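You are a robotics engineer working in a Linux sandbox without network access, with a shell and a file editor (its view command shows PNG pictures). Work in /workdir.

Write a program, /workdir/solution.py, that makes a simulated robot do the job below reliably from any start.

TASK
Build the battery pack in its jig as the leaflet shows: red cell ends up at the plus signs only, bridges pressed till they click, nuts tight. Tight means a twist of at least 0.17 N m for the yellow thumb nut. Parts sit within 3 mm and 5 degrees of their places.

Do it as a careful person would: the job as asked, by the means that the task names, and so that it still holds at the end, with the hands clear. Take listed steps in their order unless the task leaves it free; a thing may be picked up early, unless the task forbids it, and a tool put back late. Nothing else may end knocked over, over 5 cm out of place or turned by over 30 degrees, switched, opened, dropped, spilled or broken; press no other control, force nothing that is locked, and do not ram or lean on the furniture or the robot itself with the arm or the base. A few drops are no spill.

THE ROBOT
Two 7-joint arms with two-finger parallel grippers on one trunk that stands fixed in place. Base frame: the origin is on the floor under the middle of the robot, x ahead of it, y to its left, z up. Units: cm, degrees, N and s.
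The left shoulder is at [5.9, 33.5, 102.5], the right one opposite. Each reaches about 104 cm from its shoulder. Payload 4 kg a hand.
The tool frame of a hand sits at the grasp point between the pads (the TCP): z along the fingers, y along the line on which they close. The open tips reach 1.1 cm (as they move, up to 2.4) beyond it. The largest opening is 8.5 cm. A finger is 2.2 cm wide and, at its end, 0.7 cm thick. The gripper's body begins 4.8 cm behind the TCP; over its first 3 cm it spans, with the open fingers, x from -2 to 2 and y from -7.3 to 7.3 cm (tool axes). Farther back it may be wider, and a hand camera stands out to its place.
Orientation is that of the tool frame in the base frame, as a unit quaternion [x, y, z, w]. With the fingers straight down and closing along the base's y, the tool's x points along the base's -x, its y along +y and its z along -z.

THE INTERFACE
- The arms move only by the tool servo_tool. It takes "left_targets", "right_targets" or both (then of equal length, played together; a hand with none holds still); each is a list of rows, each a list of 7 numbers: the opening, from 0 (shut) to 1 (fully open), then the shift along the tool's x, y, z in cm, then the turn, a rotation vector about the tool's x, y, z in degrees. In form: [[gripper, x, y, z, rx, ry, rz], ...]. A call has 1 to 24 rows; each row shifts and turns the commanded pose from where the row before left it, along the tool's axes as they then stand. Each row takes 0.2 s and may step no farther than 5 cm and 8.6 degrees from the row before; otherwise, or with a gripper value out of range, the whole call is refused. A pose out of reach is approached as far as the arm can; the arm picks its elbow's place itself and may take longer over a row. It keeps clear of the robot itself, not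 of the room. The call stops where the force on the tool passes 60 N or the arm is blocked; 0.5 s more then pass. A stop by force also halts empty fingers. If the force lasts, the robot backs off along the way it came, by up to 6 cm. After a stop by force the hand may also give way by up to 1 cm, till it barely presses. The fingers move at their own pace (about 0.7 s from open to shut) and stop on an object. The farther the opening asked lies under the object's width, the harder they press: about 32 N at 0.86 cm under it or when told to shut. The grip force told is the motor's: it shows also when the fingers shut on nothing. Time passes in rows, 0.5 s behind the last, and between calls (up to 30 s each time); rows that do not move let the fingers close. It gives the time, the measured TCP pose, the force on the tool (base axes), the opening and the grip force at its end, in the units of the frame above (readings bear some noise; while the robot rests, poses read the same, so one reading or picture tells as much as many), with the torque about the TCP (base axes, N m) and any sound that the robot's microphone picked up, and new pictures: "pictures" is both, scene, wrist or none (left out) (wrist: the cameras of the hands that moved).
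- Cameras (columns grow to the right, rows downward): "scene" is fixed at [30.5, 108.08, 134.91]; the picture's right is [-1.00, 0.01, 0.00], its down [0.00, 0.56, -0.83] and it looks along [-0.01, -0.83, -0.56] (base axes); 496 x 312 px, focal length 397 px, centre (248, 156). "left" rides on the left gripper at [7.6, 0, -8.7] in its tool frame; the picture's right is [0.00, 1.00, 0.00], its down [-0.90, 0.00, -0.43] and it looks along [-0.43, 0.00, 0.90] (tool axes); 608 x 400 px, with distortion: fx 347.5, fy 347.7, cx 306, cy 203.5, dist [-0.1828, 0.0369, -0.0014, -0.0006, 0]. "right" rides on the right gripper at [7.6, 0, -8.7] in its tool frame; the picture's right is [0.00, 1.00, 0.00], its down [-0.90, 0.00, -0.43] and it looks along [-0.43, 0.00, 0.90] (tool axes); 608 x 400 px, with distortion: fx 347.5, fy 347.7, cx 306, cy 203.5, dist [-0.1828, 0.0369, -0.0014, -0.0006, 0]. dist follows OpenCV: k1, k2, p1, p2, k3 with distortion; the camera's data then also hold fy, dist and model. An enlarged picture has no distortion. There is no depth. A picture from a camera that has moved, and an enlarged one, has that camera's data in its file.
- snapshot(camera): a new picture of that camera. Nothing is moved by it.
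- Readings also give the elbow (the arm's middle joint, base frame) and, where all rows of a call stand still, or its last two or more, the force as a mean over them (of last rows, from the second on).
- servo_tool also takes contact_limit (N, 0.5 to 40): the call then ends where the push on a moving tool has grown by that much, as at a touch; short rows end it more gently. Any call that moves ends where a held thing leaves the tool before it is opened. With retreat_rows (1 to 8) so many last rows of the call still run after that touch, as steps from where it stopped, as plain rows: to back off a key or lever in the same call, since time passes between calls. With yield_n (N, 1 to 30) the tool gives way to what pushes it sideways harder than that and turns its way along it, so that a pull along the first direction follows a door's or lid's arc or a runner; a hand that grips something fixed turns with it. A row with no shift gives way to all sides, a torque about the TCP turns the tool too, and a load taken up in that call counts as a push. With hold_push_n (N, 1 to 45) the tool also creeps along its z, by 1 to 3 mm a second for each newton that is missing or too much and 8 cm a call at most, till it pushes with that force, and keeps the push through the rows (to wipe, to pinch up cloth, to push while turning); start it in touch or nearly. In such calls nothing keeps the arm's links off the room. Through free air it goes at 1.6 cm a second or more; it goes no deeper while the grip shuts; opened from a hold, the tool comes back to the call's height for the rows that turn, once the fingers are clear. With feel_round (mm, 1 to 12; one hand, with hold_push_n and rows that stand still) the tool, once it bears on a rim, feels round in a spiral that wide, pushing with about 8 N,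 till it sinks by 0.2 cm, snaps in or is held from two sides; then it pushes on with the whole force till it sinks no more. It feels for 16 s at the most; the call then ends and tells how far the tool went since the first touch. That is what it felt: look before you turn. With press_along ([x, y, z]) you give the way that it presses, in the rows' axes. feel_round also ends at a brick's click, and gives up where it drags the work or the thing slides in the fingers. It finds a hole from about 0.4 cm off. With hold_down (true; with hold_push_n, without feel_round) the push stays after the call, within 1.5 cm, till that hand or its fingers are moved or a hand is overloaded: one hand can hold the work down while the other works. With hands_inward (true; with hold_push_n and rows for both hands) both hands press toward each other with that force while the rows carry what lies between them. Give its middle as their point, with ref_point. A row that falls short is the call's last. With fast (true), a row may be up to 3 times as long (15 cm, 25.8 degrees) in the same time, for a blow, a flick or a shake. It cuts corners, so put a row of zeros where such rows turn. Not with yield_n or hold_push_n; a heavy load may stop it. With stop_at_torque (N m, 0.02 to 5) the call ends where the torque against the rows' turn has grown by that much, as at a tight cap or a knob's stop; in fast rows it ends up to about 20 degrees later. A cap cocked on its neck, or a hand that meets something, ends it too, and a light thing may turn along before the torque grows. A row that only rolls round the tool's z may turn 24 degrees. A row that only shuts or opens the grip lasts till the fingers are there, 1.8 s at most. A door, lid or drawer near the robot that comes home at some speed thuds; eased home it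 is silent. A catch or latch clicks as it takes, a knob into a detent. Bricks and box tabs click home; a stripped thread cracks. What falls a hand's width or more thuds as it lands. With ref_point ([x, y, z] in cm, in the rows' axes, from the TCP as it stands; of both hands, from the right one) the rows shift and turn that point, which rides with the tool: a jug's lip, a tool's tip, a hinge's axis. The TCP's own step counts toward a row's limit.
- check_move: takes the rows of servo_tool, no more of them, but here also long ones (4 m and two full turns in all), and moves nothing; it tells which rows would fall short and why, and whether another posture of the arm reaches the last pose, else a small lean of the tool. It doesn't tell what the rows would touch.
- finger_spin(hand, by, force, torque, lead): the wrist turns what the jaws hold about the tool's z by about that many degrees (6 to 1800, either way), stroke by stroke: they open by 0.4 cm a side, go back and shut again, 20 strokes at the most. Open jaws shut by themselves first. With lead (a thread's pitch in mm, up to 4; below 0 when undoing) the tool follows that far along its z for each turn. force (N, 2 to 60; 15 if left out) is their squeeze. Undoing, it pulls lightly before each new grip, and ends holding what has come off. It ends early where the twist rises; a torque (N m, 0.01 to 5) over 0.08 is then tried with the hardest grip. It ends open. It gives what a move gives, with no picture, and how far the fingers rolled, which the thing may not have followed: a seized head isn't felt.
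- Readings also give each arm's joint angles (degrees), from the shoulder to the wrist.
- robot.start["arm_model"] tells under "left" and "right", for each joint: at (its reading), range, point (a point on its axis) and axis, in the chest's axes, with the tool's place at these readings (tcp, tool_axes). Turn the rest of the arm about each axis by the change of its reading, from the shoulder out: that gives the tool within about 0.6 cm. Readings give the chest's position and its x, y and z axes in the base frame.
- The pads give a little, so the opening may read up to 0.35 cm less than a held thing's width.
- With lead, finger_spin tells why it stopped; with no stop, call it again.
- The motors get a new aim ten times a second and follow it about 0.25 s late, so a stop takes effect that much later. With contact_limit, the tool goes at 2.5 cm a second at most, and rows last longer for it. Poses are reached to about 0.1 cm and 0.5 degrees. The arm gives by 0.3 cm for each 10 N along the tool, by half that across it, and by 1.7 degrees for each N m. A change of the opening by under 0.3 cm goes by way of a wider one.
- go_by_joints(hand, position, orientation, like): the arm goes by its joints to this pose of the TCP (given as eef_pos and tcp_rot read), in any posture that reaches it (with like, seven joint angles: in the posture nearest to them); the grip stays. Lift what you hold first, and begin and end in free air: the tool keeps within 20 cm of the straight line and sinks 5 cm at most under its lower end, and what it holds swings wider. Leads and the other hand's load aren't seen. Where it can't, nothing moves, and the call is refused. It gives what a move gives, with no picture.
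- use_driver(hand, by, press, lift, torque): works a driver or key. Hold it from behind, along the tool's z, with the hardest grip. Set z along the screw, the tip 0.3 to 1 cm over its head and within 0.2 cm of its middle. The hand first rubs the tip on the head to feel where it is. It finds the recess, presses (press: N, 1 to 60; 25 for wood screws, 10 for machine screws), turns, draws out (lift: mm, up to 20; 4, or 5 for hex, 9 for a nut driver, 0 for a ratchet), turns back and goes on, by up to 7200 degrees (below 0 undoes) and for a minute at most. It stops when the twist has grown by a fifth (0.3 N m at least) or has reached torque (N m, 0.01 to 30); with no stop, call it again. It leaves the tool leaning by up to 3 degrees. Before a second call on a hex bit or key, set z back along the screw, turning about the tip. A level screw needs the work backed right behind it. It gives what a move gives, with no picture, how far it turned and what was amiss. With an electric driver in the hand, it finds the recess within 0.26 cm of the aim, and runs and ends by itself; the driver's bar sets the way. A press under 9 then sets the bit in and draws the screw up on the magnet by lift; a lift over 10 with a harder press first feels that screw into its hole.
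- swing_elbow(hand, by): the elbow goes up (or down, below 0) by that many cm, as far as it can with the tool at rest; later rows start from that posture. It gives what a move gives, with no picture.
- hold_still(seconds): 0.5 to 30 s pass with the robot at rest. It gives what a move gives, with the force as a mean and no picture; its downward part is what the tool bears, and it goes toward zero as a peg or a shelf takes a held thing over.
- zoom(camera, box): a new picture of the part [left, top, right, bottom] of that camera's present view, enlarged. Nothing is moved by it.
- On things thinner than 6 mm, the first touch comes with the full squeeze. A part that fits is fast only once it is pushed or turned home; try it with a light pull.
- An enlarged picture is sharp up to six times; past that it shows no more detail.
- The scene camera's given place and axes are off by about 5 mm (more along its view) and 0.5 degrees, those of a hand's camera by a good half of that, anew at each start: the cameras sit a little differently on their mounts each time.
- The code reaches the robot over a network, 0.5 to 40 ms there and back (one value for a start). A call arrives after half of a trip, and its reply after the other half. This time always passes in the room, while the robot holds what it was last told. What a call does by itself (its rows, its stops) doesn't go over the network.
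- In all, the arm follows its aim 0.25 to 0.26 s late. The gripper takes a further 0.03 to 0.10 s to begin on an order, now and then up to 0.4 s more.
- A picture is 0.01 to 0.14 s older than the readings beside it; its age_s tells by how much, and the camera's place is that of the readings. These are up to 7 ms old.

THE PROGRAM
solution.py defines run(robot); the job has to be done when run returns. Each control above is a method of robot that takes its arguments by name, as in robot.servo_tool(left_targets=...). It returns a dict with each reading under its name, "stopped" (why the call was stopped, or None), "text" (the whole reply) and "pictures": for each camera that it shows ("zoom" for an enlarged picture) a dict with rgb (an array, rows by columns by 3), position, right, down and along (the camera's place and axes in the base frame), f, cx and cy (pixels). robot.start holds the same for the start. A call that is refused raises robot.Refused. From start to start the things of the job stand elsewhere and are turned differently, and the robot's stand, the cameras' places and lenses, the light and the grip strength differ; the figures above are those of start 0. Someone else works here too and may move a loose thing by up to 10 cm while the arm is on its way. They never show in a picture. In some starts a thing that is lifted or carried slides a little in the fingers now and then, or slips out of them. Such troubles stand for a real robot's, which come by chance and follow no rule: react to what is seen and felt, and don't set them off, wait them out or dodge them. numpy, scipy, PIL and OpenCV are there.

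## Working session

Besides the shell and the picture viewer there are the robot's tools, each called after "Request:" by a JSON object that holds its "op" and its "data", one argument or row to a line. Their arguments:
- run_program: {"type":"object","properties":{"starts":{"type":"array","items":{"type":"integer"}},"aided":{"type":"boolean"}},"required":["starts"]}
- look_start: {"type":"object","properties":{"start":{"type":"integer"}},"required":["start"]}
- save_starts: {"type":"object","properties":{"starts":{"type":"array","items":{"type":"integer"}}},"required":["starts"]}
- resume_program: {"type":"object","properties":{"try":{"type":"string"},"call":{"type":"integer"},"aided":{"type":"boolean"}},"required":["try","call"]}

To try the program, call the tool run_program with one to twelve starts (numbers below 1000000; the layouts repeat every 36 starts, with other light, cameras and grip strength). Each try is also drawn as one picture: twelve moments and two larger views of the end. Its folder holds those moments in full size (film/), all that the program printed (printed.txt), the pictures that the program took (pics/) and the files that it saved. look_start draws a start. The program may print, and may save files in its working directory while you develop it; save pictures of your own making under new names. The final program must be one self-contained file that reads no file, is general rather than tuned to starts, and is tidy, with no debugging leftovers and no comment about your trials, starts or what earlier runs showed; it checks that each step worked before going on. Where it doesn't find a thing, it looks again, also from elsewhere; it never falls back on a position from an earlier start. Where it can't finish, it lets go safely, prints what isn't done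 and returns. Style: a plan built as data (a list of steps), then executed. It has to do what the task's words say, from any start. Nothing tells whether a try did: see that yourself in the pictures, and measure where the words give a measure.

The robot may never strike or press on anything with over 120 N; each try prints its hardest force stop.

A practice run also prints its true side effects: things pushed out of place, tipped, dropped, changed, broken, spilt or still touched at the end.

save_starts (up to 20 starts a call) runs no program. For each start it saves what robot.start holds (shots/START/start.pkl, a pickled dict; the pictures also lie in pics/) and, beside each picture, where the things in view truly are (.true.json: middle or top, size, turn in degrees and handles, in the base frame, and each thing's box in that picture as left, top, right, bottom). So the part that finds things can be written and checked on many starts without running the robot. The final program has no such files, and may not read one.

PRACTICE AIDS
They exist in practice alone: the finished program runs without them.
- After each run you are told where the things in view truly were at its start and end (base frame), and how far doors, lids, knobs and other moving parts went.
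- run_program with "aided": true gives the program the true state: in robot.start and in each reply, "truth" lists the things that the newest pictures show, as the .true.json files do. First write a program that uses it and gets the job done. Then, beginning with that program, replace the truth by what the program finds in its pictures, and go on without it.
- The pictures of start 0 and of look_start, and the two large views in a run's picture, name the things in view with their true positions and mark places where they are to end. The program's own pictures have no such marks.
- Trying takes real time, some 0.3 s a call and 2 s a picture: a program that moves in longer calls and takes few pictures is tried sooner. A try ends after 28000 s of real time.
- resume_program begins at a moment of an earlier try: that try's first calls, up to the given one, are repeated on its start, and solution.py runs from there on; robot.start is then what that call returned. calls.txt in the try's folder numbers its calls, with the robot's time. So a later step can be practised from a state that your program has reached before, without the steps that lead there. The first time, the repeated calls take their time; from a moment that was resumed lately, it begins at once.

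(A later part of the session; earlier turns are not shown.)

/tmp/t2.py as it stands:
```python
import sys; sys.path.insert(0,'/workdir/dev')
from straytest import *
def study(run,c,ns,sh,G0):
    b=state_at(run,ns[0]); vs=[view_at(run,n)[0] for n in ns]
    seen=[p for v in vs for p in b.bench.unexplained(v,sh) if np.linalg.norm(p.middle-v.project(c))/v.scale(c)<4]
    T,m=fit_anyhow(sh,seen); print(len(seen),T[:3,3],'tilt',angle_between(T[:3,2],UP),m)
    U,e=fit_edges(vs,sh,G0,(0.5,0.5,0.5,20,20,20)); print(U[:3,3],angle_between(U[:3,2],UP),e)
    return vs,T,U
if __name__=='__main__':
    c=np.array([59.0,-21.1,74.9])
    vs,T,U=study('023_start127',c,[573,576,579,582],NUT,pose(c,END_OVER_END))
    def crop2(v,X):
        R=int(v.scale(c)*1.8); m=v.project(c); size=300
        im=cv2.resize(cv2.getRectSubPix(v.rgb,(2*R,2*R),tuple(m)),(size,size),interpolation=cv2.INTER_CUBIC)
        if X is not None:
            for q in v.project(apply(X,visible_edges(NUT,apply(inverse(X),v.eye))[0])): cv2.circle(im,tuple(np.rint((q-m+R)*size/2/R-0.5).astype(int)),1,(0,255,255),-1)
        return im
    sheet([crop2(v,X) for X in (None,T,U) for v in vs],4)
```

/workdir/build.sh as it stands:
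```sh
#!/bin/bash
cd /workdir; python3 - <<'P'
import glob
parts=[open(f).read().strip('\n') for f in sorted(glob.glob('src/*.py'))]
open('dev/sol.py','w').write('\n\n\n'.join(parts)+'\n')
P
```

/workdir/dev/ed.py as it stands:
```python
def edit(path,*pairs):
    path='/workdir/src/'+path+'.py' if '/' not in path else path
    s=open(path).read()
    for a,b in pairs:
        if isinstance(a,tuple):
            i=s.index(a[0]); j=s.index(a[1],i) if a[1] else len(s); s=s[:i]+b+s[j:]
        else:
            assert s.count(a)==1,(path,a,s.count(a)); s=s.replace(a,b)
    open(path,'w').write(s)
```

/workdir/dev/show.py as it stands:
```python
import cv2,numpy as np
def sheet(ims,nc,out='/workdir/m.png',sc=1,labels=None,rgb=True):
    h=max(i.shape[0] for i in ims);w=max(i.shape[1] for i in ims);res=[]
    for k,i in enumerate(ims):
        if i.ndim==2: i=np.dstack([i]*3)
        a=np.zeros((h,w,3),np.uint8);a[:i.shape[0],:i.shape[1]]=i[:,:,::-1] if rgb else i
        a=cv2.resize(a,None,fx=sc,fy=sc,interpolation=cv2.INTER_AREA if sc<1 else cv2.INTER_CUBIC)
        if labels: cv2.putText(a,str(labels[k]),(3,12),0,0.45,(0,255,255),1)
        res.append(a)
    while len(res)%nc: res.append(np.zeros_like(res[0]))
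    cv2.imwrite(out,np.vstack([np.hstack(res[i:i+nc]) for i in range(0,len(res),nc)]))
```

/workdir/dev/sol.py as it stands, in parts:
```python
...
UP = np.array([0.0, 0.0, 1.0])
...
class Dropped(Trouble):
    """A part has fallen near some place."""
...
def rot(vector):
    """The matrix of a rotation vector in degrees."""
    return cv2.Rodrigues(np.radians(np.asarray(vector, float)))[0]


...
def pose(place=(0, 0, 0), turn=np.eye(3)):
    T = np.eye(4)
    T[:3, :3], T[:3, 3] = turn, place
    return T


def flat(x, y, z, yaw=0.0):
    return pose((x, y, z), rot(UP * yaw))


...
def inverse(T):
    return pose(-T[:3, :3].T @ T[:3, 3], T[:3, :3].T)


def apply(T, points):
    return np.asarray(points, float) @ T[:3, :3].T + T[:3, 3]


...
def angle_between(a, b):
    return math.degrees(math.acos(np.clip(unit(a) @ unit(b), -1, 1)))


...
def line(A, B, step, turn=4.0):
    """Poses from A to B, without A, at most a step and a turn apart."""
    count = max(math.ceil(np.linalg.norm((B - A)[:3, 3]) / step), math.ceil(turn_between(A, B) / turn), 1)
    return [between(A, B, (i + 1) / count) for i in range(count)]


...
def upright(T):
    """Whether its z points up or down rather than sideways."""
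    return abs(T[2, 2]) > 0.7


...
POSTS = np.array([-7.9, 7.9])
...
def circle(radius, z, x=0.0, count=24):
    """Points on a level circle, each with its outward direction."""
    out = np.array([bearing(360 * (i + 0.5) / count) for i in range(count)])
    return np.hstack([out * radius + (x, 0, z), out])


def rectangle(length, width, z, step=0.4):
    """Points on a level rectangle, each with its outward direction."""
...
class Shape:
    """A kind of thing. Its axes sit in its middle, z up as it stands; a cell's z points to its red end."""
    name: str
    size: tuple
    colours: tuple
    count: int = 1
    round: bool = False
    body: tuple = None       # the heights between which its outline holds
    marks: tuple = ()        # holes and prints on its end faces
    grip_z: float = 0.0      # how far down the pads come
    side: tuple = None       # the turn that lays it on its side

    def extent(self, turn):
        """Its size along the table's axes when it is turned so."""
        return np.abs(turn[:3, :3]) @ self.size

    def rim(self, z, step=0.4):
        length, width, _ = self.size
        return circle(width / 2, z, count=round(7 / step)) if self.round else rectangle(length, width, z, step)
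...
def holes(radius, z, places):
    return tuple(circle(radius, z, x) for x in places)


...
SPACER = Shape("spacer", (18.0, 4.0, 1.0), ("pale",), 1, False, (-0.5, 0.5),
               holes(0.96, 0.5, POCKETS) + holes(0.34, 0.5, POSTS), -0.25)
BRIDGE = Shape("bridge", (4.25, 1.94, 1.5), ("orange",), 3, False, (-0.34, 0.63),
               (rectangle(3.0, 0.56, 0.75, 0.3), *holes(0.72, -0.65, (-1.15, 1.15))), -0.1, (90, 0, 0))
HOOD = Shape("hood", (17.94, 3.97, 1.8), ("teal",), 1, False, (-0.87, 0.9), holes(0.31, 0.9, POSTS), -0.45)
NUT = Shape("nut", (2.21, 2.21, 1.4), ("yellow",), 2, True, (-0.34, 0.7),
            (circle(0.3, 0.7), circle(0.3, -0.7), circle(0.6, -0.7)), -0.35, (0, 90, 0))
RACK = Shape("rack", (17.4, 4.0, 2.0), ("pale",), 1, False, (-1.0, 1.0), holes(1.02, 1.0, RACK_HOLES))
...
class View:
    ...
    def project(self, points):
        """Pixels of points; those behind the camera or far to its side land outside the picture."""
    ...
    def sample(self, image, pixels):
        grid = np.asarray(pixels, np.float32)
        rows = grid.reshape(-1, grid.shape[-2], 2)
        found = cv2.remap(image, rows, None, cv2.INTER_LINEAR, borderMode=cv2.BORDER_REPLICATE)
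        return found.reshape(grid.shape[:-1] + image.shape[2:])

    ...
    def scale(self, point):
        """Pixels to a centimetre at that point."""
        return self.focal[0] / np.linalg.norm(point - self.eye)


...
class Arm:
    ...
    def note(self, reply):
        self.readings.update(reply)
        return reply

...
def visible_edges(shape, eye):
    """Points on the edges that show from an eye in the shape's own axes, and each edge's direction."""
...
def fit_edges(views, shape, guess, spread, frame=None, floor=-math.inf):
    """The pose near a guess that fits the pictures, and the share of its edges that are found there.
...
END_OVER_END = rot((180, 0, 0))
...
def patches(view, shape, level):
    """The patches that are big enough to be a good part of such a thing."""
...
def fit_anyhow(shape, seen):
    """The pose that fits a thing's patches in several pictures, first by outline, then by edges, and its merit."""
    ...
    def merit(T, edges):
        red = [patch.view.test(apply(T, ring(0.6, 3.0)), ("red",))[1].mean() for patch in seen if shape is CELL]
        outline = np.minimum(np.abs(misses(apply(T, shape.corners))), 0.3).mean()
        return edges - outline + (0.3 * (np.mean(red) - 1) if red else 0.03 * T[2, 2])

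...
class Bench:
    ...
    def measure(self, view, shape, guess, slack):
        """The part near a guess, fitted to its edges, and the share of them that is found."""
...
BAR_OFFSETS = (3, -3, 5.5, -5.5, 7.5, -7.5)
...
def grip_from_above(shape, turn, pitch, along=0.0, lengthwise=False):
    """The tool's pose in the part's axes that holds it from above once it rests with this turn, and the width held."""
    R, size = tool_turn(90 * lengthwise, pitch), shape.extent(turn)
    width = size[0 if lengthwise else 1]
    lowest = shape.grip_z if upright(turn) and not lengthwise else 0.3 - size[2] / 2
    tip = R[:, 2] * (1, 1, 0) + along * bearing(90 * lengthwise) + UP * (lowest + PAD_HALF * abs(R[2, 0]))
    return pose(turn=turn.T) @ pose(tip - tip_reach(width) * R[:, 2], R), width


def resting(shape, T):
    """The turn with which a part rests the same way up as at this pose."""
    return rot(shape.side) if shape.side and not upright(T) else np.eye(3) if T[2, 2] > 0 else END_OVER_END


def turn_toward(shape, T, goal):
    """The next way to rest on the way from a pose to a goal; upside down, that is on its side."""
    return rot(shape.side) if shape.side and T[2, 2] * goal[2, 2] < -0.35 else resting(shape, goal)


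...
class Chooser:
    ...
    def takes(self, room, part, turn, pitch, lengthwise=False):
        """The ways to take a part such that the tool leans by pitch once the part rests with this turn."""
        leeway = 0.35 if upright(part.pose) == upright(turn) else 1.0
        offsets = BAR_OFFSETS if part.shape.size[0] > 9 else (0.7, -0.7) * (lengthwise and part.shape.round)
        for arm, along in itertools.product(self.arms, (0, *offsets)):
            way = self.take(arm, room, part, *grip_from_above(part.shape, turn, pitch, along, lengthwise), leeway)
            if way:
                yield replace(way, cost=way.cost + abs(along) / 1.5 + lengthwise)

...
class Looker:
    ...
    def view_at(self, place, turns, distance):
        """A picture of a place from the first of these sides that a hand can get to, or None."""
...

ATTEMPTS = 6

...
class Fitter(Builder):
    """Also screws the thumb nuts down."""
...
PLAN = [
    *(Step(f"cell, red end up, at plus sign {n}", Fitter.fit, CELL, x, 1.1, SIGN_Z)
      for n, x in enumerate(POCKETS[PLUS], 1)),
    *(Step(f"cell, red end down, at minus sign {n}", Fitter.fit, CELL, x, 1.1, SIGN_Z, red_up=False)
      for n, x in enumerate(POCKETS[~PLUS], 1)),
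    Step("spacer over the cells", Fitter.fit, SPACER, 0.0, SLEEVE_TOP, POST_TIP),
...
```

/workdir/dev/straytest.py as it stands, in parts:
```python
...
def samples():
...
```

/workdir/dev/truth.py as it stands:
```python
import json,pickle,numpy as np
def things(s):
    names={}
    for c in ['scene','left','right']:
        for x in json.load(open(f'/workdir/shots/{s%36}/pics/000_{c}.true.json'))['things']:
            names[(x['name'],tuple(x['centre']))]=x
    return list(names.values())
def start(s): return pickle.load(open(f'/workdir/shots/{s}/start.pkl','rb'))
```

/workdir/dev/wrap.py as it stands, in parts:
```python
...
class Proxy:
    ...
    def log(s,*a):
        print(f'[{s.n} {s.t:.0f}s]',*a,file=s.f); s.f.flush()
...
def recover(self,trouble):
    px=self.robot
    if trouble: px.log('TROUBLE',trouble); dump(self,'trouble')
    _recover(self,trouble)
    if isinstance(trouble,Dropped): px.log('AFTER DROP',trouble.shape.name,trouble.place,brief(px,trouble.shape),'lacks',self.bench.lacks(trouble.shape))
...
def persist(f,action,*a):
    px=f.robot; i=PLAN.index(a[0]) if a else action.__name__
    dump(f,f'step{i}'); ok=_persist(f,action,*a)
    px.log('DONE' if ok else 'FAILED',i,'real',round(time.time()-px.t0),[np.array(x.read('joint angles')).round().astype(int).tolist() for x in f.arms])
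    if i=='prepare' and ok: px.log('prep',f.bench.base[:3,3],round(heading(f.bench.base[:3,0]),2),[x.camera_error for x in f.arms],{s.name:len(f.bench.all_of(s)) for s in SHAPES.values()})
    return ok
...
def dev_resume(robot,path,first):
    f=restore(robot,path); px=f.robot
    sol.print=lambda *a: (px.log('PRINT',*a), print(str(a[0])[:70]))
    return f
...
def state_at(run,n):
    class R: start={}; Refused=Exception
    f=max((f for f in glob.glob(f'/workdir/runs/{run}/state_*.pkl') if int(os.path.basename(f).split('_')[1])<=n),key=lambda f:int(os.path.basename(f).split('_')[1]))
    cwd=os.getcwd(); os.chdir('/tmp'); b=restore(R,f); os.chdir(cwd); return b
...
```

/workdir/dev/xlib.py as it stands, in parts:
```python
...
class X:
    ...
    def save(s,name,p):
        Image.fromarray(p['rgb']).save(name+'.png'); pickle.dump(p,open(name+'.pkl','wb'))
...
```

```bash
cd /workdir; python3 - <<'P'
import sys; sys.path.insert(0,'dev')
from ed import edit
edit('15_parts',("circle(0.6, -0.7))","circle(0.7, -0.7))"))
P
./build.sh; python3 /tmp/t2.py; cat > /tmp/t3.py <<'P'
import sys; sys.path.insert(0,'/workdir/dev')
from straytest import *
def both(sh,vs,T):
    over = pose(UP * sum(sh.body), END_OVER_END)
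    out=[]
    for G in (T,T@over):
        W,e=fit_edges(vs,sh,G,(0.5,0.5,0.5,20,20,20))
        n=np.mean([len(visible_edges(sh,apply(inverse(W),v.eye))[0]) for v in vs])
        out.append('tilt %3.0f e %.2f n %3.0f'%(angle_between(W[:3,2],UP),e,n))
    return out
for run,ns,sh,t,c,b,vs in samples():
    if sh not in (NUT,BRIDGE,HOOD): continue
    seen=[min(ps,key=lambda p:np.linalg.norm(p.middle-v.project(c))) for v in vs for ps in [[p for p in patches(v,sh,74.2) if np.linalg.norm(p.middle-v.project(c))/v.scale(c)<4]] if ps]
    if len(seen)<2: continue
    T,m=fit_anyhow(sh,seen)
    print(run[9:],ns[0],sh.name,t['tilt'],both(sh,[p.view for p in seen],T))
c=np.array([59.0,-21.1,74.9]); vs=[view_at('023_start127',n)[0] for n in [573,576,579,582]]
print('127',both(NUT,vs,pose(c,END_OVER_END)))
c=np.array([71.8,8.1,74.9]); vs=[view_at('021_start7',n)[0] for n in [284,287,290,293]]
print('7',both(BRIDGE,vs,flat(*c,-112)@pose(turn=END_OVER_END)))
P
python3 /tmp/t3.py
```

```text
4 [ 59.05 -21.09  74.95] tilt 179.2038682051081 0.8966072048084928
[ 59.05 -21.09  74.95] 179.0442580922955 0.9668294191360474
42 64 bridge 0 ['tilt   1 e 0.94 n  99', 'tilt 178 e 0.60 n 123']
42 91 nut 0 ['tilt   1 e 0.96 n  69', 'tilt 177 e 0.67 n  93']
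42 118 hood 0 ['tilt   0 e 0.99 n 175', 'tilt 180 e 0.99 n 127']
42 172 bridge 0 ['tilt   1 e 0.96 n  96', 'tilt 178 e 0.61 n 120']
42 274 bridge 0 ['tilt   0 e 0.94 n  91', 'tilt 180 e 0.62 n 115']
46 67 bridge 0 ['tilt   1 e 0.80 n  99', 'tilt 179 e 0.51 n 123']
46 112 hood 0 ['tilt   0 e 1.00 n 153', 'tilt 180 e 1.00 n 105']
46 166 bridge 0 ['tilt   1 e 0.90 n  85', 'tilt 179 e 0.61 n 115']
46 220 nut 137 ['tilt 138 e 0.90 n  94', 'tilt  42 e 0.80 n  70']
46 274 bridge 0 ['tilt   1 e 0.95 n  94', 'tilt 179 e 0.59 n 118']
51 62 bridge 0 ['tilt   1 e 0.87 n  99', 'tilt 179 e 0.57 n 123']
51 90 nut 90 ['tilt  90 e 0.88 n  85', 'tilt  91 e 0.76 n  77']
51 117 hood 0 ['tilt   0 e 1.00 n 172', 'tilt 180 e 0.99 n 124']
51 175 bridge 8 ['tilt   8 e 0.92 n  99', 'tilt 172 e 0.59 n 123']
51 230 nut 0 ['tilt   2 e 0.96 n  69', 'tilt 176 e 0.62 n  93']
51 302 bridge 90 ['tilt  20 e 0.39 n  96', 'tilt 160 e 0.38 n 120']
53 65 bridge 0 ['tilt   2 e 0.93 n  91', 'tilt 178 e 0.60 n 115']
53 92 nut 0 ['tilt   2 e 0.96 n  69', 'tilt 179 e 0.67 n  93']
53 119 hood 0 ['tilt   1 e 0.89 n 177', 'tilt 179 e 0.87 n 129']
53 173 bridge 0 ['tilt   0 e 0.95 n  96', 'tilt 180 e 0.62 n 120']
53 227 nut 90 ['tilt  88 e 0.90 n  85', 'tilt  91 e 0.79 n  77']
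53 292 bridge 0 ['tilt   1 e 0.94 n  96', 'tilt 179 e 0.62 n 120']
54 65 bridge 0 ['tilt   1 e 0.97 n  88', 'tilt 179 e 0.61 n 112']
54 92 nut 28 ['tilt  31 e 0.94 n  69', 'tilt 154 e 0.64 n  93']
54 119 hood 0 ['tilt   0 e 0.99 n 153', 'tilt 180 e 0.99 n 105']
54 173 bridge 0 ['tilt   1 e 0.87 n  99', 'tilt 179 e 0.52 n 123']
54 228 nut 12 ['tilt  11 e 0.92 n  69', 'tilt 170 e 0.60 n  93']
54 283 bridge 0 ['tilt   1 e 0.97 n  96', 'tilt 179 e 0.64 n 120']
55 65 bridge 0 ['tilt   0 e 0.94 n  99', 'tilt 180 e 0.62 n 123']
55 93 nut 0 ['tilt   1 e 0.96 n  69', 'tilt 178 e 0.67 n  93']
55 120 hood 0 ['tilt   0 e 0.98 n 172', 'tilt 180 e 0.96 n 124']
55 175 bridge 90 ['tilt  94 e 0.78 n 104', 'tilt  86 e 0.73 n 104']
55 290 bridge 90 ['tilt  92 e 0.72 n 115', 'tilt  89 e 0.69 n 107']
127 ['tilt 179 e 0.97 n  93', 'tilt   0 e 0.85 n  69']
7 ['tilt 179 e 0.85 n 123', 'tilt   1 e 0.62 n  99']
```

```bash
cd /workdir; grep -n -A3 "AFTER DROP hood" runs/023_start121/log.txt | cut -c1-250 | head; grep -n "examine" runs/023_start121/log.txt | grep snapshot | tail -22 | cut -c1-140; ls runs/023_start121/state_*; echo; grep -n  "AFTER DROP hood" runs/023_start105/log.txt | cut -c1-250 | head; grep -n "examine" runs/023_start105/log.txt | grep snapshot | tail -28 | head -8| cut -c1-140; ls runs/023_start105/state_*
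```

```text
565:[609 952s] AFTER DROP hood [61.33 -2.96 89.75] [('hood', [52.6, 3.6, 75.1], 31.0, 180)] lacks 0
566-[610 958s] approach>hunt>tour>view_at>travel l servo_ 16  [59.2, -0.78, 97.9] F [0.2, 0.1, 0.2] M [0.01, 0.01, 0.02] g 8.47 0.0 
567-[612 960s] approach>hunt>tour>view_at snapshot left pic 128
568-[613 963s] approach>hunt>examine>views_round>view_at>travel l servo_ 15  [50.02, 1.43, 88.91] F [-0.1, 0.7, 0.0] M [-0.02, 0.01, 0.0] g 8.47 0.2 
562:[606 948s] recover>hunt>examine>views_round>view_at snapshot left pic 126
564:[609 952s] recover>hunt>examine>views_round>view_at snapshot left pic 127
569:[615 964s] approach>hunt>examine>views_round>view_at snapshot left pic 129
571:[618 968s] approach>hunt>examine>views_round>view_at snapshot left pic 130
573:[621 972s] approach>hunt>examine>views_round>view_at snapshot left pic 131
575:[624 976s] approach>hunt>examine>views_round>view_at snapshot left pic 132
583:[632 990s] approach>hunt>examine>views_round>view_at snapshot left pic 134
585:[635 994s] approach>hunt>examine>views_round>view_at snapshot left pic 135
587:[638 998s] approach>hunt>examine>views_round>view_at snapshot left pic 136
589:[641 1002s] approach>hunt>examine>views_round>view_at snapshot left pic 137
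597:[649 1016s] approach>hunt>examine>views_round>view_at snapshot left pic 139
599:[652 1020s] approach>hunt>examine>views_round>view_at snapshot left pic 140
601:[655 1024s] approach>hunt>examine>views_round>view_at snapshot left pic 141
603:[658 1028s] approach>hunt>examine>views_round>view_at snapshot left pic 142
611:[666 1042s] approach>hunt>examine>views_round>view_at snapshot left pic 144
613:[669 1046s] approach>hunt>examine>views_round>view_at snapshot left pic 145
615:[672 1050s] approach>hunt>examine>views_round>view_at snapshot left pic 146
617:[675 1054s] approach>hunt>examine>views_round>view_at snapshot left pic 147
625:[683 1068s] approach>hunt>examine>views_round>view_at snapshot left pic 149
627:[686 1072s] approach>hunt>examine>views_round>view_at snapshot left pic 150
629:[689 1076s] approach>hunt>examine>views_round>view_at snapshot left pic 151
631:[692 1080s] approach>hunt>examine>views_round>view_at snapshot left pic 152
runs/023_start121/state_0_stepprepare.pkl
runs/023_start121/state_143_trouble.pkl
runs/023_start121/state_219_step3.pkl
runs/023_start121/state_230_trouble.pkl
runs/023_start121/state_268_step4.pkl
runs/023_start121/state_288_step5.pkl
runs/023_start121/state_299_trouble.pkl
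runs/023_start121/state_346_trouble.pkl
runs/023_start121/state_423_step6.pkl
runs/023_start121/state_43_step0.pkl
runs/023_start121/state_443_step7.pkl
runs/023_start121/state_464_step8.pkl
runs/023_start121/state_485_step9.pkl
runs/023_start121/state_496_trouble.pkl
runs/023_start121/state_580_step10.pkl
runs/023_start121/state_591_trouble.pkl
runs/023_start121/state_624_trouble.pkl
runs/023_start121/state_641_trouble.pkl
runs/023_start121/state_64_step1.pkl
runs/023_start121/state_658_trouble.pkl
runs/023_start121/state_675_trouble.pkl
runs/023_start121/state_692_stepwithdraw.pkl
runs/023_start121/state_84_step2.pkl
runs/023_start121/state_95_trouble.pkl

413:[444 640s] AFTER DROP hood [61.28 -5.9  89.73] [('hood', [61.5, -12.5, 76.2], 29.0, 90)] lacks 0
342:[367 530s] recover>hunt>examine>views_round>view_at snapshot left pic 80
344:[370 534s] recover>hunt>examine>views_round>view_at snapshot left pic 81
346:[373 538s] recover>hunt>examine>views_round>view_at snapshot left pic 82
348:[376 542s] recover>hunt>examine>views_round>view_at snapshot left pic 83
406:[435 629s] recover>hunt>examine>views_round>view_at snapshot right pic 94
408:[438 633s] recover>hunt>examine>views_round>view_at snapshot right pic 95
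410:[441 637s] recover>hunt>examine>views_round>view_at snapshot right pic 96
412:[444 640s] recover>hunt>examine>views_round>view_at snapshot right pic 97
runs/023_start105/state_0_stepprepare.pkl
runs/023_start105/state_104_trouble.pkl
runs/023_start105/state_160_step2.pkl
runs/023_start105/state_180_step3.pkl
runs/023_start105/state_200_step4.pkl
runs/023_start105/state_220_step5.pkl
runs/023_start105/state_240_step6.pkl
runs/023_start105/state_260_step7.pkl
runs/023_start105/state_271_trouble.pkl
runs/023_start105/state_309_step8.pkl
runs/023_start105/state_347_step9.pkl
runs/023_start105/state_358_trouble.pkl
runs/023_start105/state_414_step10.pkl
runs/023_start105/state_426_trouble.pkl
runs/023_start105/state_43_step0.pkl
runs/023_start105/state_459_trouble.pkl
runs/023_start105/state_476_trouble.pkl
runs/023_start105/state_493_trouble.pkl
runs/023_start105/state_510_trouble.pkl
runs/023_start105/state_527_stepwithdraw.pkl
runs/023_start105/state_54_trouble.pkl
runs/023_start105/state_93_step1.pkl
```

```bash
cd /workdir; cat > /tmp/t4.py <<'P'
import sys; sys.path.insert(0,'/workdir/dev')
from straytest import *
c=np.array([52.6,3.6,75.1]); ns=[615,618,621,624]
vs=[view_at('023_start121',n)[0] for n in ns]
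T,e=fit_edges(vs,HOOD,flat(*c,31)@pose(turn=END_OVER_END),(0.5,0.5,0.5,20,20,20)); print(T,e)
# rectified views of underside
ims=[]
for v in vs:
    g=np.stack(np.meshgrid(np.linspace(-10,10,1000),np.linspace(-2.5,2.5,250),[-0.87]),-1)[:,:,0]
    im=v.sample(v.rgb,v.project(apply(T,g))).copy()
    for x in range(-9,10): cv2.line(im,(500+50*x,0),(500+50*x,12),(255,0,0))
    for y in range(-2,3): cv2.line(im,(0,125+50*y),(12,125+50*y),(255,0,0))
    ims.append(im)
from PIL import Image
Image.fromarray(np.vstack(ims)).save('/workdir/m.png')
P
python3 /tmp/t4.py
```

```text
[[ 0.86  0.51 -0.   52.54]
 [ 0.51 -0.86 -0.01  3.48]
 [-0.    0.   -1.   75.17]
 [ 0.    0.    0.    1.  ]] 0.9915966391563416
```

View /workdir/m.png

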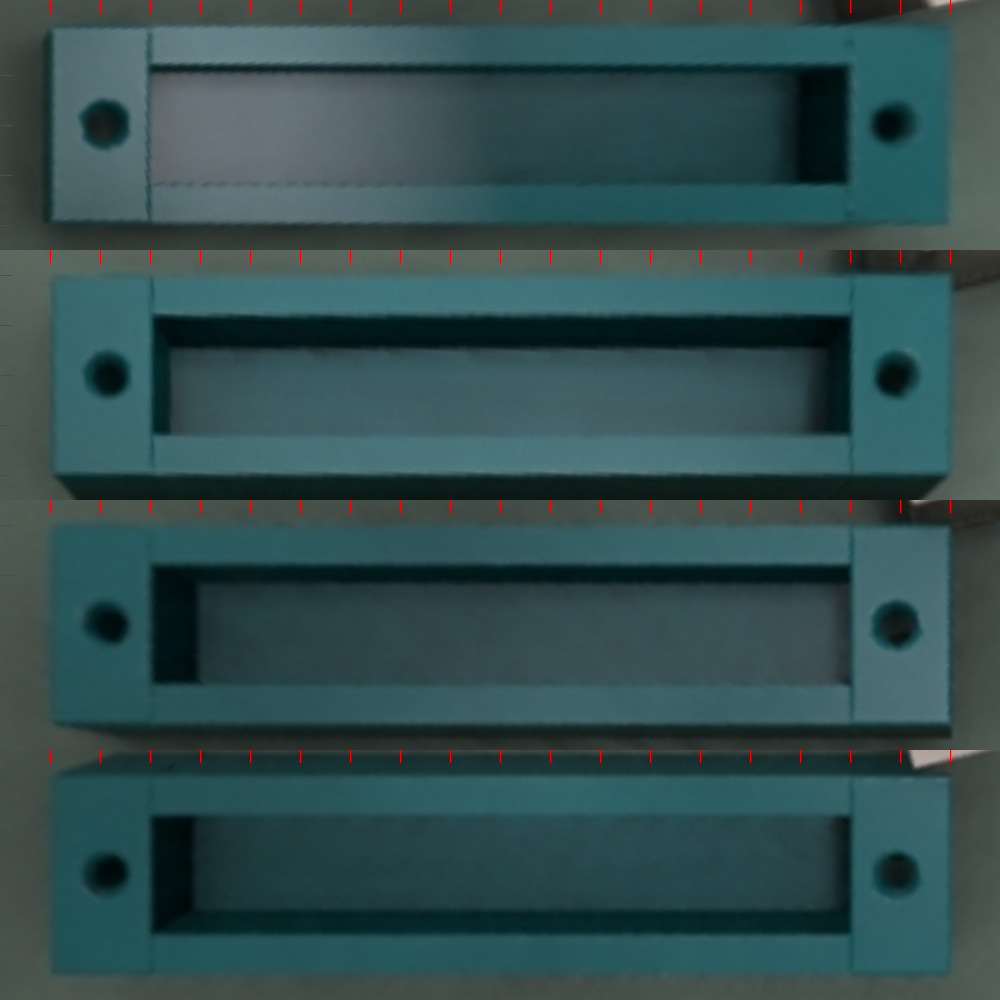

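```bash
cd /workdir; python3 - <<'P'
import sys; sys.path.insert(0,'dev')
from ed import edit
edit('15_parts',
('''HOOD = Shape("hood", (17.94, 3.97, 1.8), ("teal",), 1, False, (-0.87, 0.9), holes(0.31, 0.9, POSTS), -0.45)
''','''HOOD = Shape("hood", (17.94, 3.97, 1.8), ("teal",), 1, False, (-0.87, 0.9),
             (*holes(0.31, 0.9, POSTS), *holes(0.48, -0.87, POSTS), rectangle(14.0, 2.35, -0.87)), -0.45, (0, 90, 0))
'''),
("holes(0.34, 0.5, POSTS), -0.25)","holes(0.34, 0.5, POSTS), -0.25, (0, 90, 0))"),
("    side: tuple = None       # the turn that lays it on its side","    side: tuple = None       # the turn that lays it on its side or stands it on end"))
edit('43_stray',
("        return edges - outline + (0.3 * (np.mean(red) - 1) if red else 0.03 * T[2, 2])",
 """        detail = np.mean([len(visible_edges(shape, apply(inverse(T), view.eye))[0]) for view in views])
        return edges - outline + (0.3 * (np.mean(red) - 1) if red else 0.15 * math.log(detail / 100))"""))
edit('60_choose',
("else 0.3 - size[2] / 2\n","else max(0.3 - size[2] / 2, size[2] / 2 - 2.5)\n"),
("        offsets = BAR_OFFSETS if part.shape.size[0] > 9 else (0.7, -0.7) * (lengthwise and part.shape.round)",
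 "        offsets = BAR_OFFSETS if part.shape.extent(turn)[0] > 9 else (0.7, -0.7) * (lengthwise and part.shape.round)"),
("rot(shape.side) if shape.side and not upright(T) else","rot(shape.side) if not upright(T) else"),
("rot(shape.side) if shape.side and T[2, 2] * goal","rot(shape.side) if T[2, 2] * goal"))
edit('80_building',("ATTEMPTS = 6","ATTEMPTS = 8"))
P
./build.sh; python3 /tmp/t3.py | grep -v "bridge 0\|nut 0"; python3 /tmp/t2.py; python3 dev/straytest.py; cat dev/plantest2.py
```

```text
42 118 hood 0 ['tilt   0 e 0.99 n 175', 'tilt 180 e 0.54 n 257']
46 112 hood 0 ['tilt   0 e 1.00 n 153', 'tilt 180 e 0.48 n 235']
46 220 nut 137 ['tilt 138 e 0.90 n  94', 'tilt  42 e 0.80 n  70']
51 90 nut 90 ['tilt  90 e 0.88 n  85', 'tilt  91 e 0.76 n  77']
51 117 hood 0 ['tilt   0 e 1.00 n 172', 'tilt 180 e 0.53 n 254']
51 175 bridge 8 ['tilt   8 e 0.92 n  99', 'tilt 172 e 0.59 n 123']
51 302 bridge 90 ['tilt 152 e 0.36 n 115', 'tilt  29 e 0.31 n  96']
53 119 hood 0 ['tilt   1 e 0.89 n 177', 'tilt 179 e 0.47 n 259']
53 227 nut 90 ['tilt  88 e 0.90 n  85', 'tilt  91 e 0.79 n  77']
54 92 nut 28 ['tilt  31 e 0.94 n  69', 'tilt 154 e 0.64 n  93']
54 119 hood 0 ['tilt   0 e 0.99 n 153', 'tilt 180 e 0.48 n 235']
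54 228 nut 12 ['tilt  11 e 0.92 n  69', 'tilt 170 e 0.60 n  93']
55 120 hood 0 ['tilt   0 e 0.98 n 172', 'tilt 180 e 0.53 n 254']
55 175 bridge 90 ['tilt  94 e 0.78 n 104', 'tilt  86 e 0.73 n 104']
55 290 bridge 90 ['tilt  92 e 0.72 n 115', 'tilt  89 e 0.69 n 107']
127 ['tilt 179 e 0.97 n  93', 'tilt   0 e 0.85 n  69']
7 ['tilt 179 e 0.85 n 123', 'tilt   1 e 0.62 n  99']
4 [ 59.05 -21.09  74.95] tilt 179.2038682051081 0.9157187048140083
[ 59.05 -21.09  74.95] 179.0442580922955 0.9668294191360474
46 67 bridge 3 err [-0.08 -0.05  0.21] tilt 1/0 miss 0.729  0.5s
46 329 cell 3 err [ 1.42 -0.83  1.34] tilt 92/90 miss 0.143  0.7s
51 302 bridge 3 err [0.17 1.43 0.76] tilt 150/90 miss 0.154  0.7s
53 200 cell 3 err [-0.08  0.03  0.1 ] tilt 180/180 miss 0.577  0.4s
53 337 cell 3 err [-0.03  0.1   0.08] tilt 92/90 miss 0.412  0.5s
import sys; sys.path.insert(0,'/workdir/dev')
from plantest import *
rng=np.random.default_rng(int(sys.argv[1]))
CASES=[('cellU',0,rot((0,90,0))),('cellD',3,rot((0,90,0))),('brSide',7,rot((90,0,0))),('brUp',7,END_OVER_END),('nutSide',11,rot((0,90,0))),('nutUp',11,END_OVER_END)]
for s in map(int,sys.argv[2:]):
  for name,i,turn in CASES:
    b,arms=world(s); c=Chooser(b,arms); out=[]; t0=time.time()
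    for st in PLAN[:i]:
        seat=st.seat(b.base); p=[p for p in b.all_of(st.shape) if p.pose[2,2]*seat.pose[2,2]>0][0]
        b.loose.remove(p); p.pose=seat.pose; b.fitted.append(p)
    st=PLAN[i]; seat=st.seat(b.base); p=[p for p in b.all_of(st.shape) if p.pose[2,2]*seat.pose[2,2]>0][0]
    for _ in range(400):
        xy=apply(b.base,[rng.uniform(-25,25),rng.uniform(-25,12),0])
        T=flat(*xy[:2],b.level+st.shape.extent(turn)[2]/2,rng.uniform(0,360))@pose(turn=turn)
        if Room(b,p).round_part(st.shape,T,table=False)>-0.01 and Room(b,p).round_part(st.shape,T,table=False)<1.5: break
    p.pose=T; rm=Room(b,p).round_part(st.shape,T,table=False)
    for leg in range(6):
        t=c.transfer([p],seat)
        if not t: out.append('**NONE '); break
        P=c.put(Room(b,t.part),t,t.seat)[1]
        t.part.pose=P; t.arm.aim=P@t.grip
        lean=round(angle_between(t.take[:3,2],-UP)); l2=round(angle_between((P@t.grip)[:3,2],-UP))
        out.append(f"{t.arm.side[0].upper()}{lean}/{l2} z{P[2,2]:.0f}{'' if t.seat is seat else '>'}{'len' if t.width>4.1 else ''}{'!' if c.tight else ''}"+(f'({t.cost:.0f})' if t.cost>9 else ''))
        if t.seat is seat: break
    print(s,name,xy[:2].round(),'room %.1f'%rm,round(time.time()-t0),'s',' '.join(out),flush=True)
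```

```bash
cd /workdir; cat > /tmp/t5.py <<'P'
import sys; sys.path.insert(0,'/workdir/dev')
from straytest import *
c=np.array([52.6,3.6,75.1]); ns=[612,615,618,621,624]
b=state_at('023_start121',624)
for n in ns:
    v=view_at('023_start121',n)[0]
    print([round(b.bench.measure(v,HOOD,flat(*c,31)@pose(turn=R),0.5)[1],2) for R in (END_OVER_END,np.eye(3))])
P
python3 /tmp/t5.py
sed -i "s/^CASES=.*/CASES=[('cellU',0,rot((0,90,0))),('cellD',3,rot((0,90,0))),('brSide',7,rot((90,0,0))),('brUp',7,END_OVER_END),('nutSide',11,rot((0,90,0))),('nutUp',11,END_OVER_END),('hoodSide',10,rot((90,0,0))),('hoodUp',10,END_OVER_END)]\nimport os\nCASES=[c for c in CASES if os.environ.get('ONLY','') in c[0]]/" dev/plantest2.py; ONLY=hood timeout 500 python3 dev/plantest2.py 1 13 33 0 5 8
```

```text
[0.95, 0.92]
[0.93, 0.77]
[0.95, 0.78]
[0.95, 0.78]
[0.95, 0.85]
13 hoodSide [ 46. -20.] room 1.1 5 s L52/38 z0>(16) L45/45 z1>(13) L0/0 z1
13 hoodUp [76. 14.] room 0.6 6 s L7/7 z-1>(11) L52/38 z0>(15) L33/57 z1>(13) L0/0 z1
33 hoodSide [71.  8.] room 0.7 5 s L33/57 z0>!(18) L38/52 z1>(12) R0/0 z1
33 hoodUp [ 55. -20.] room 0.6 5 s R0/0 z-1> L52/38 z0>(15) R33/57 z1>(14) R0/0 z1
0 hoodSide [52. 27.] room 1.0 6 s L52/38 z0>!(18) R45/45 z1>(12) L0/0 z1
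0 hoodUp [37. 19.] room 1.2 7 s L0/0 z-1> L60/30 z0>(15) L33/57 z1>(13) L0/0 z1
5 hoodSide [ 65. -14.] room 0.3 21 s R0/0 z1> **NONE 
5 hoodUp [88.  1.] room 0.1 5 s R22/22 z-1>(19) L60/30 z0>(16) L45/45 z1>(12) R0/0 z1
8 hoodSide [ 55. -16.] room 0.5 0 s **NONE 
8 hoodUp [ 56. -29.] room 0.2 4 s R0/0 z-1>(11) L52/38 z0>(15) R33/57 z1>(13) R0/0 z1
```

```bash
cd /workdir; cat > dev/resumetest.py <<'P'
import sys; sys.path.insert(0,'/workdir/dev')
from wrap import *
def go(robot,path,i,shape):
    f=dev_resume(robot,path,i); px=f.robot
    sol.print=lambda *a: px.log('PRINT',*a)
    for a in f.arms: a.note(robot.start)
    low=min(f.arms,key=lambda a:a.aim[2,3])
    f.recover(Dropped(shape,low.aim[:3,3]))
    ok=sol.persist(f,PLAN[i].action,PLAN[i]); print(ok)
    sol.persist(f,Fitter.withdraw)
P
cat > solution.py <<'P'
import sys; sys.path.insert(0,'/workdir/dev')
from resumetest import *
def run(robot):
    if abs(robot.start['t']-900)<100: go(robot,'/workdir/runs/023_start121/state_591_trouble.pkl',10,HOOD)
    else: go(robot,'/workdir/runs/023_start105/state_426_trouble.pkl',10,HOOD)
P
sed -n 588,593p runs/023_start121/calls.txt | cut -c1-150; sed -n 424,428p runs/023_start105/calls.txt | cut -c1-150; grep -n "TROUBLE" runs/023_start121/log.txt runs/023_start105/log.txt | cut -c1-160
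```

```text
588 920.3 s servo_tool
589 921.7 s servo_tool
590 922.8 s servo_tool
591 927.0 s servo_tool
592 927.7 s servo_tool
593 928.8 s servo_tool
424 612.0 s servo_tool
425 613.1 s servo_tool
426 617.2 s servo_tool
427 617.9 s servo_tool
428 619.0 s servo_tool
runs/023_start121/log.txt:84:[95 149s] TROUBLE the cell slipped out of the fingers
runs/023_start121/log.txt:127:[143 221s] TROUBLE the cell slipped out of the fingers
runs/023_start121/log.txt:209:[230 360s] TROUBLE the cell slipped out of the fingers
runs/023_start121/log.txt:275:[299 456s] TROUBLE the cell slipped out of the fingers
runs/023_start121/log.txt:317:[346 538s] TROUBLE the cell slipped out of the fingers
runs/023_start121/log.txt:462:[496 776s] TROUBLE the bridge slipped out of the fingers
runs/023_start121/log.txt:551:[591 927s] TROUBLE the hood slipped out of the fingers
runs/023_start121/log.txt:577:[624 976s] TROUBLE no hand can get at the hood
runs/023_start121/log.txt:591:[641 1002s] TROUBLE no hand can get at the hood
runs/023_start121/log.txt:605:[658 1028s] TROUBLE no hand can get at the hood
runs/023_start121/log.txt:619:[675 1054s] TROUBLE no hand can get at the hood
runs/023_start105/log.txt:43:[54 87s] TROUBLE the cell slipped out of the fingers
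runs/023_start105/log.txt:90:[104 164s] TROUBLE the cell slipped out of the fingers
runs/023_start105/log.txt:252:[271 398s] TROUBLE the bridge slipped out of the fingers
runs/023_start105/log.txt:335:[358 518s] TROUBLE the bridge slipped out of the fingers
runs/023_start105/log.txt:399:[426 617s] TROUBLE the hood slipped out of the fingers
runs/023_start105/log.txt:425:[459 662s] TROUBLE no hand can get at the hood
runs/023_start105/log.txt:439:[476 685s] TROUBLE no hand can get at the hood
runs/023_start105/log.txt:453:[493 709s] TROUBLE no hand can get at the hood
runs/023_start105/log.txt:467:[510 732s] TROUBLE no hand can get at the hood
```

Request:
{"op": "resume_program", "data": {
  "try": "023_start121",
  "call": 591,
  "aided": true
}}

```text
start 121: the program ran to its end; ended at 1058 s after 84 calls; force stops 0; side effects: none; picture: runs/024_start121/film.png
truly, at the start (base frame, cm): purple cell middle [52.7, 19.5, 77.4], turned -72.0 degrees; purple cell middle [68.2, 22.3, 77.8], turned -135.0 degrees; purple cell middle [60.3, 22.0, 77.4], turned -153.0 degrees; purple cell middle [64.3, 18.3, 77.8], turned -135.0 degrees; purple cell middle [49.6, 14.4, 77.4], turned 4.0 degrees; purple cell middle [62.3, 16.3, 77.8], turned -135.0 degrees; cell spacer middle [33.8, -6.8, 74.7], turned 129.0 degrees; pack hood middle [49.3, 0.1, 75.1], turned 42.0 degrees; link bridge middle [74.2, -1.1, 74.9], turned 7.0 degrees; link bridge middle [78.0, 8.5, 74.9], turned -147.0 degrees; link bridge middle [87.6, 0.2, 74.9], turned -100.0 degrees; yellow thumb nut middle [49.4, -16.4, 74.9], turned 112.0 degrees; yellow thumb nut middle [50.2, -23.2, 74.9], turned 34.0 degrees; pack base middle [61.5, -2.8, 79.9], turned -135.0 degrees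; leaflet middle [75.4, -24.5, 87.5], turned -138.0 degrees
truly, at the end (base frame, cm): purple cell middle [65.5, 1.2, 78.5], turned -12.0 degrees; purple cell middle [64.0, -0.4, 78.5], turned -180.0 degrees; purple cell middle [59.1, -5.3, 78.5], turned 136.0 degrees; purple cell middle [57.5, -6.9, 78.5], turned 89.0 degrees; purple cell middle [62.3, -2.0, 78.5], turned -11.0 degrees; purple cell middle [60.7, -3.7, 78.5], turned -137.0 degrees; cell spacer middle [61.5, -2.9, 81.7], turned -135.0 degrees; pack hood middle [61.5, -2.8, 83.1], turned -135.0 degrees; link bridge middle [64.8, 0.4, 82.6], turned 45.0 degrees; link bridge middle [61.5, -2.9, 82.6], turned -135.0 degrees; link bridge middle [58.3, -6.1, 82.6], turned 46.0 degrees; yellow thumb nut middle [49.4, -16.4, 74.9], turned 112.0 degrees; yellow thumb nut middle [50.2, -23.2, 74.9], turned 34.0 degrees
True
```

Request:
{"op": "resume_program", "data": {
  "try": "023_start105",
  "call": 426,
  "aided": true
}}

```text
start 105: the program ran to its end; ended at 953 s after 196 calls; force stops 0; side effects: none; picture: runs/025_start105/film.png
truly, at the start (base frame, cm): purple cell middle [50.3, 18.5, 77.4], turned -70.0 degrees; purple cell middle [68.2, 22.3, 77.8], turned -135.0 degrees; purple cell middle [55.3, 14.4, 77.4], turned 143.0 degrees; purple cell middle [64.3, 18.3, 77.8], turned -135.0 degrees; purple cell middle [69.2, 10.6, 77.4], turned 20.0 degrees; purple cell middle [62.3, 16.3, 77.8], turned -135.0 degrees; cell spacer middle [44.2, -3.6, 74.7], turned 37.0 degrees; pack hood middle [60.0, -16.8, 75.1], turned 48.0 degrees; link bridge middle [74.5, 17.3, 74.9], turned -123.0 degrees; link bridge middle [81.2, 4.5, 74.9], turned -100.0 degrees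; link bridge middle [87.7, 10.6, 74.9], turned -93.0 degrees; yellow thumb nut middle [46.5, -13.9, 74.9], turned 152.0 degrees; yellow thumb nut middle [41.1, -17.6, 74.9], turned -124.0 degrees; pack base middle [61.5, -2.8, 79.9], turned -135.0 degrees
truly, at the end (base frame, cm): purple cell middle [57.5, -6.9, 78.5], turned -165.0 degrees; cell spacer middle [61.6, -2.8, 81.7], turned 45.0 degrees; pack hood middle [61.6, -2.8, 83.1], turned 45.0 degrees; yellow thumb nut middle [46.5, -13.9, 74.9], turned 152.0 degrees; yellow thumb nut middle [41.1, -17.6, 74.9], turned -124.0 degrees
True
```

```bash
cd /workdir; grep -n "TROUBLE\|AFTER DROP\|LOAD\|SEATED\|DONE" runs/024_start121/log.txt runs/025_start105/log.txt | cut -c1-220
```

```text
runs/024_start121/log.txt:1:[591 0s] TROUBLE the hood slipped out of the fingers
runs/024_start121/log.txt:15:[609 952s] AFTER DROP hood [61.33 -2.96 89.75] [('hood', [52.6, 3.6, 75.1], 31.0, 180)] lacks 0
runs/024_start121/log.txt:27:[623 976s]    LOAD slid hood pitch 38 fit [ 0.   -0.05  0.09] turn 0.0 e 0.83 true [ 0.05 -0.01  0.05] 90
runs/024_start121/log.txt:28:[623 976s]    LOAD full hood pitch 38 fit [-0.02 -0.05  0.11] turn -0.3 e 0.84 true [ 0.05 -0.01  0.05] 90
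runs/024_start121/log.txt:37:[630 990s] TROUBLE the left hand fell short: out of reach
runs/024_start121/log.txt:51:[646 1019s]    LOAD slid hood pitch 38 fit [0.   0.04 0.1 ] turn 0.0 e 0.97 true [0.05 0.02 0.01] 0
runs/024_start121/log.txt:52:[646 1019s]    LOAD full hood pitch 38 fit [0.01 0.04 0.1 ] turn -0.0 e 0.95 true [0.05 0.02 0.01] 0
runs/024_start121/log.txt:68:[664 1043s]    LOAD slid hood pitch 0 fit [0.   0.04 0.01] turn 0.0 e 0.93 true [-0.1  -0.   -0.08] 0
runs/024_start121/log.txt:69:[664 1043s]    LOAD full hood pitch 0 fit [0.02 0.04 0.02] turn -0.1 e 0.95 true [-0.1  -0.   -0.08] 0
runs/024_start121/log.txt:76:[671 1052s]    SEATED 0.77 [0.09 0.09 0.1 ]
runs/024_start121/log.txt:77:[671 1052s] DONE 10 real 181 [[38, 53, 23, 56, -20, 74, 27], [-47, 16, 0, 82, 0, 82, 1]]
runs/024_start121/log.txt:82:[675 1058s] DONE withdraw real 188 [[-7, 21, 59, 84, -18, 86, 20], [-47, 16, 0, 82, 0, 82, 1]]
runs/025_start105/log.txt:1:[426 0s] TROUBLE the hood slipped out of the fingers
runs/025_start105/log.txt:15:[444 641s] AFTER DROP hood [61.28 -5.9  89.73] [('hood', [61.5, -12.5, 76.2], 29.0, 90)] lacks 0
runs/025_start105/log.txt:28:[459 680s]    LOAD slid hood pitch 45 fit [ 0.   -0.04 -0.57] turn 0.0 e 1.00 true [ 0.02  0.02 -0.03] 90
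runs/025_start105/log.txt:29:[459 680s]    LOAD full hood pitch 45 fit [ 0.18 -0.04 -0.54] turn -0.8 e 1.00 true [ 0.02  0.02 -0.03] 90
runs/025_start105/log.txt:71:[514 774s]    LOAD slid hood pitch 38 fit [ 0.   -0.01 -0.01] turn 0.0 e 0.77 true [-0.13 -0.01 -0.22] 90
runs/025_start105/log.txt:72:[514 774s]    LOAD full hood pitch 38 fit [-0.11 -0.01 -0.01] turn -0.0 e 0.84 true [-0.13 -0.01 -0.22] 90
runs/025_start105/log.txt:102:[552 842s]    LOAD slid hood pitch 0 fit [ 0.   -0.05  0.33] turn 0.0 e 0.76 true [0.01 0.01 0.29] 178
runs/025_start105/log.txt:103:[552 842s]    LOAD full hood pitch 0 fit [ 0.07 -0.04  0.43] turn -2.4 e 0.87 true [0.01 0.01 0.29] 178
runs/025_start105/log.txt:122:[573 880s]    LOAD slid hood pitch 38 fit [-0.   -0.06 -0.03] turn 0.0 e 0.83 true [ 0.05 -0.06 -0.11] 90
runs/025_start105/log.txt:123:[573 880s]    LOAD full hood pitch 38 fit [-0.01 -0.06 -0.01] turn -0.5 e 0.84 true [ 0.05 -0.06 -0.11] 90
runs/025_start105/log.txt:141:[593 914s]    LOAD slid hood pitch 45 fit [ 0.   -0.03  0.17] turn 0.0 e 0.99 true [-0.18  0.01  0.15] 0
runs/025_start105/log.txt:142:[593 914s]    LOAD full hood pitch 45 fit [-0.02 -0.02  0.04] turn 1.0 e 1.00 true [-0.18  0.01  0.15] 0
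runs/025_start105/log.txt:158:[611 937s]    LOAD slid hood pitch 0 fit [-0.   -0.05  0.02] turn 0.0 e 0.92 true [-0.12  0.05  0.05] 0
runs/025_start105/log.txt:159:[611 937s]    LOAD full hood pitch 0 fit [-0.01 -0.05  0.04] turn -0.1 e 0.94 true [-0.12  0.05  0.05] 0
runs/025_start105/log.txt:166:[618 946s]    SEATED 0.88 [0.1  0.07 0.06]
runs/025_start105/log.txt:167:[618 946s] DONE 10 real 346 [[28, 52, -1, 56, 0, 71, 16], [-68, 18, -29, 81, 8, 83, -7]]
runs/025_start105/log.txt:172:[622 953s] DONE withdraw real 350 [[-25, 16, 31, 83, -9, 83, 9], [-67, 18, -29, 81, 8, 83, -7]]
```

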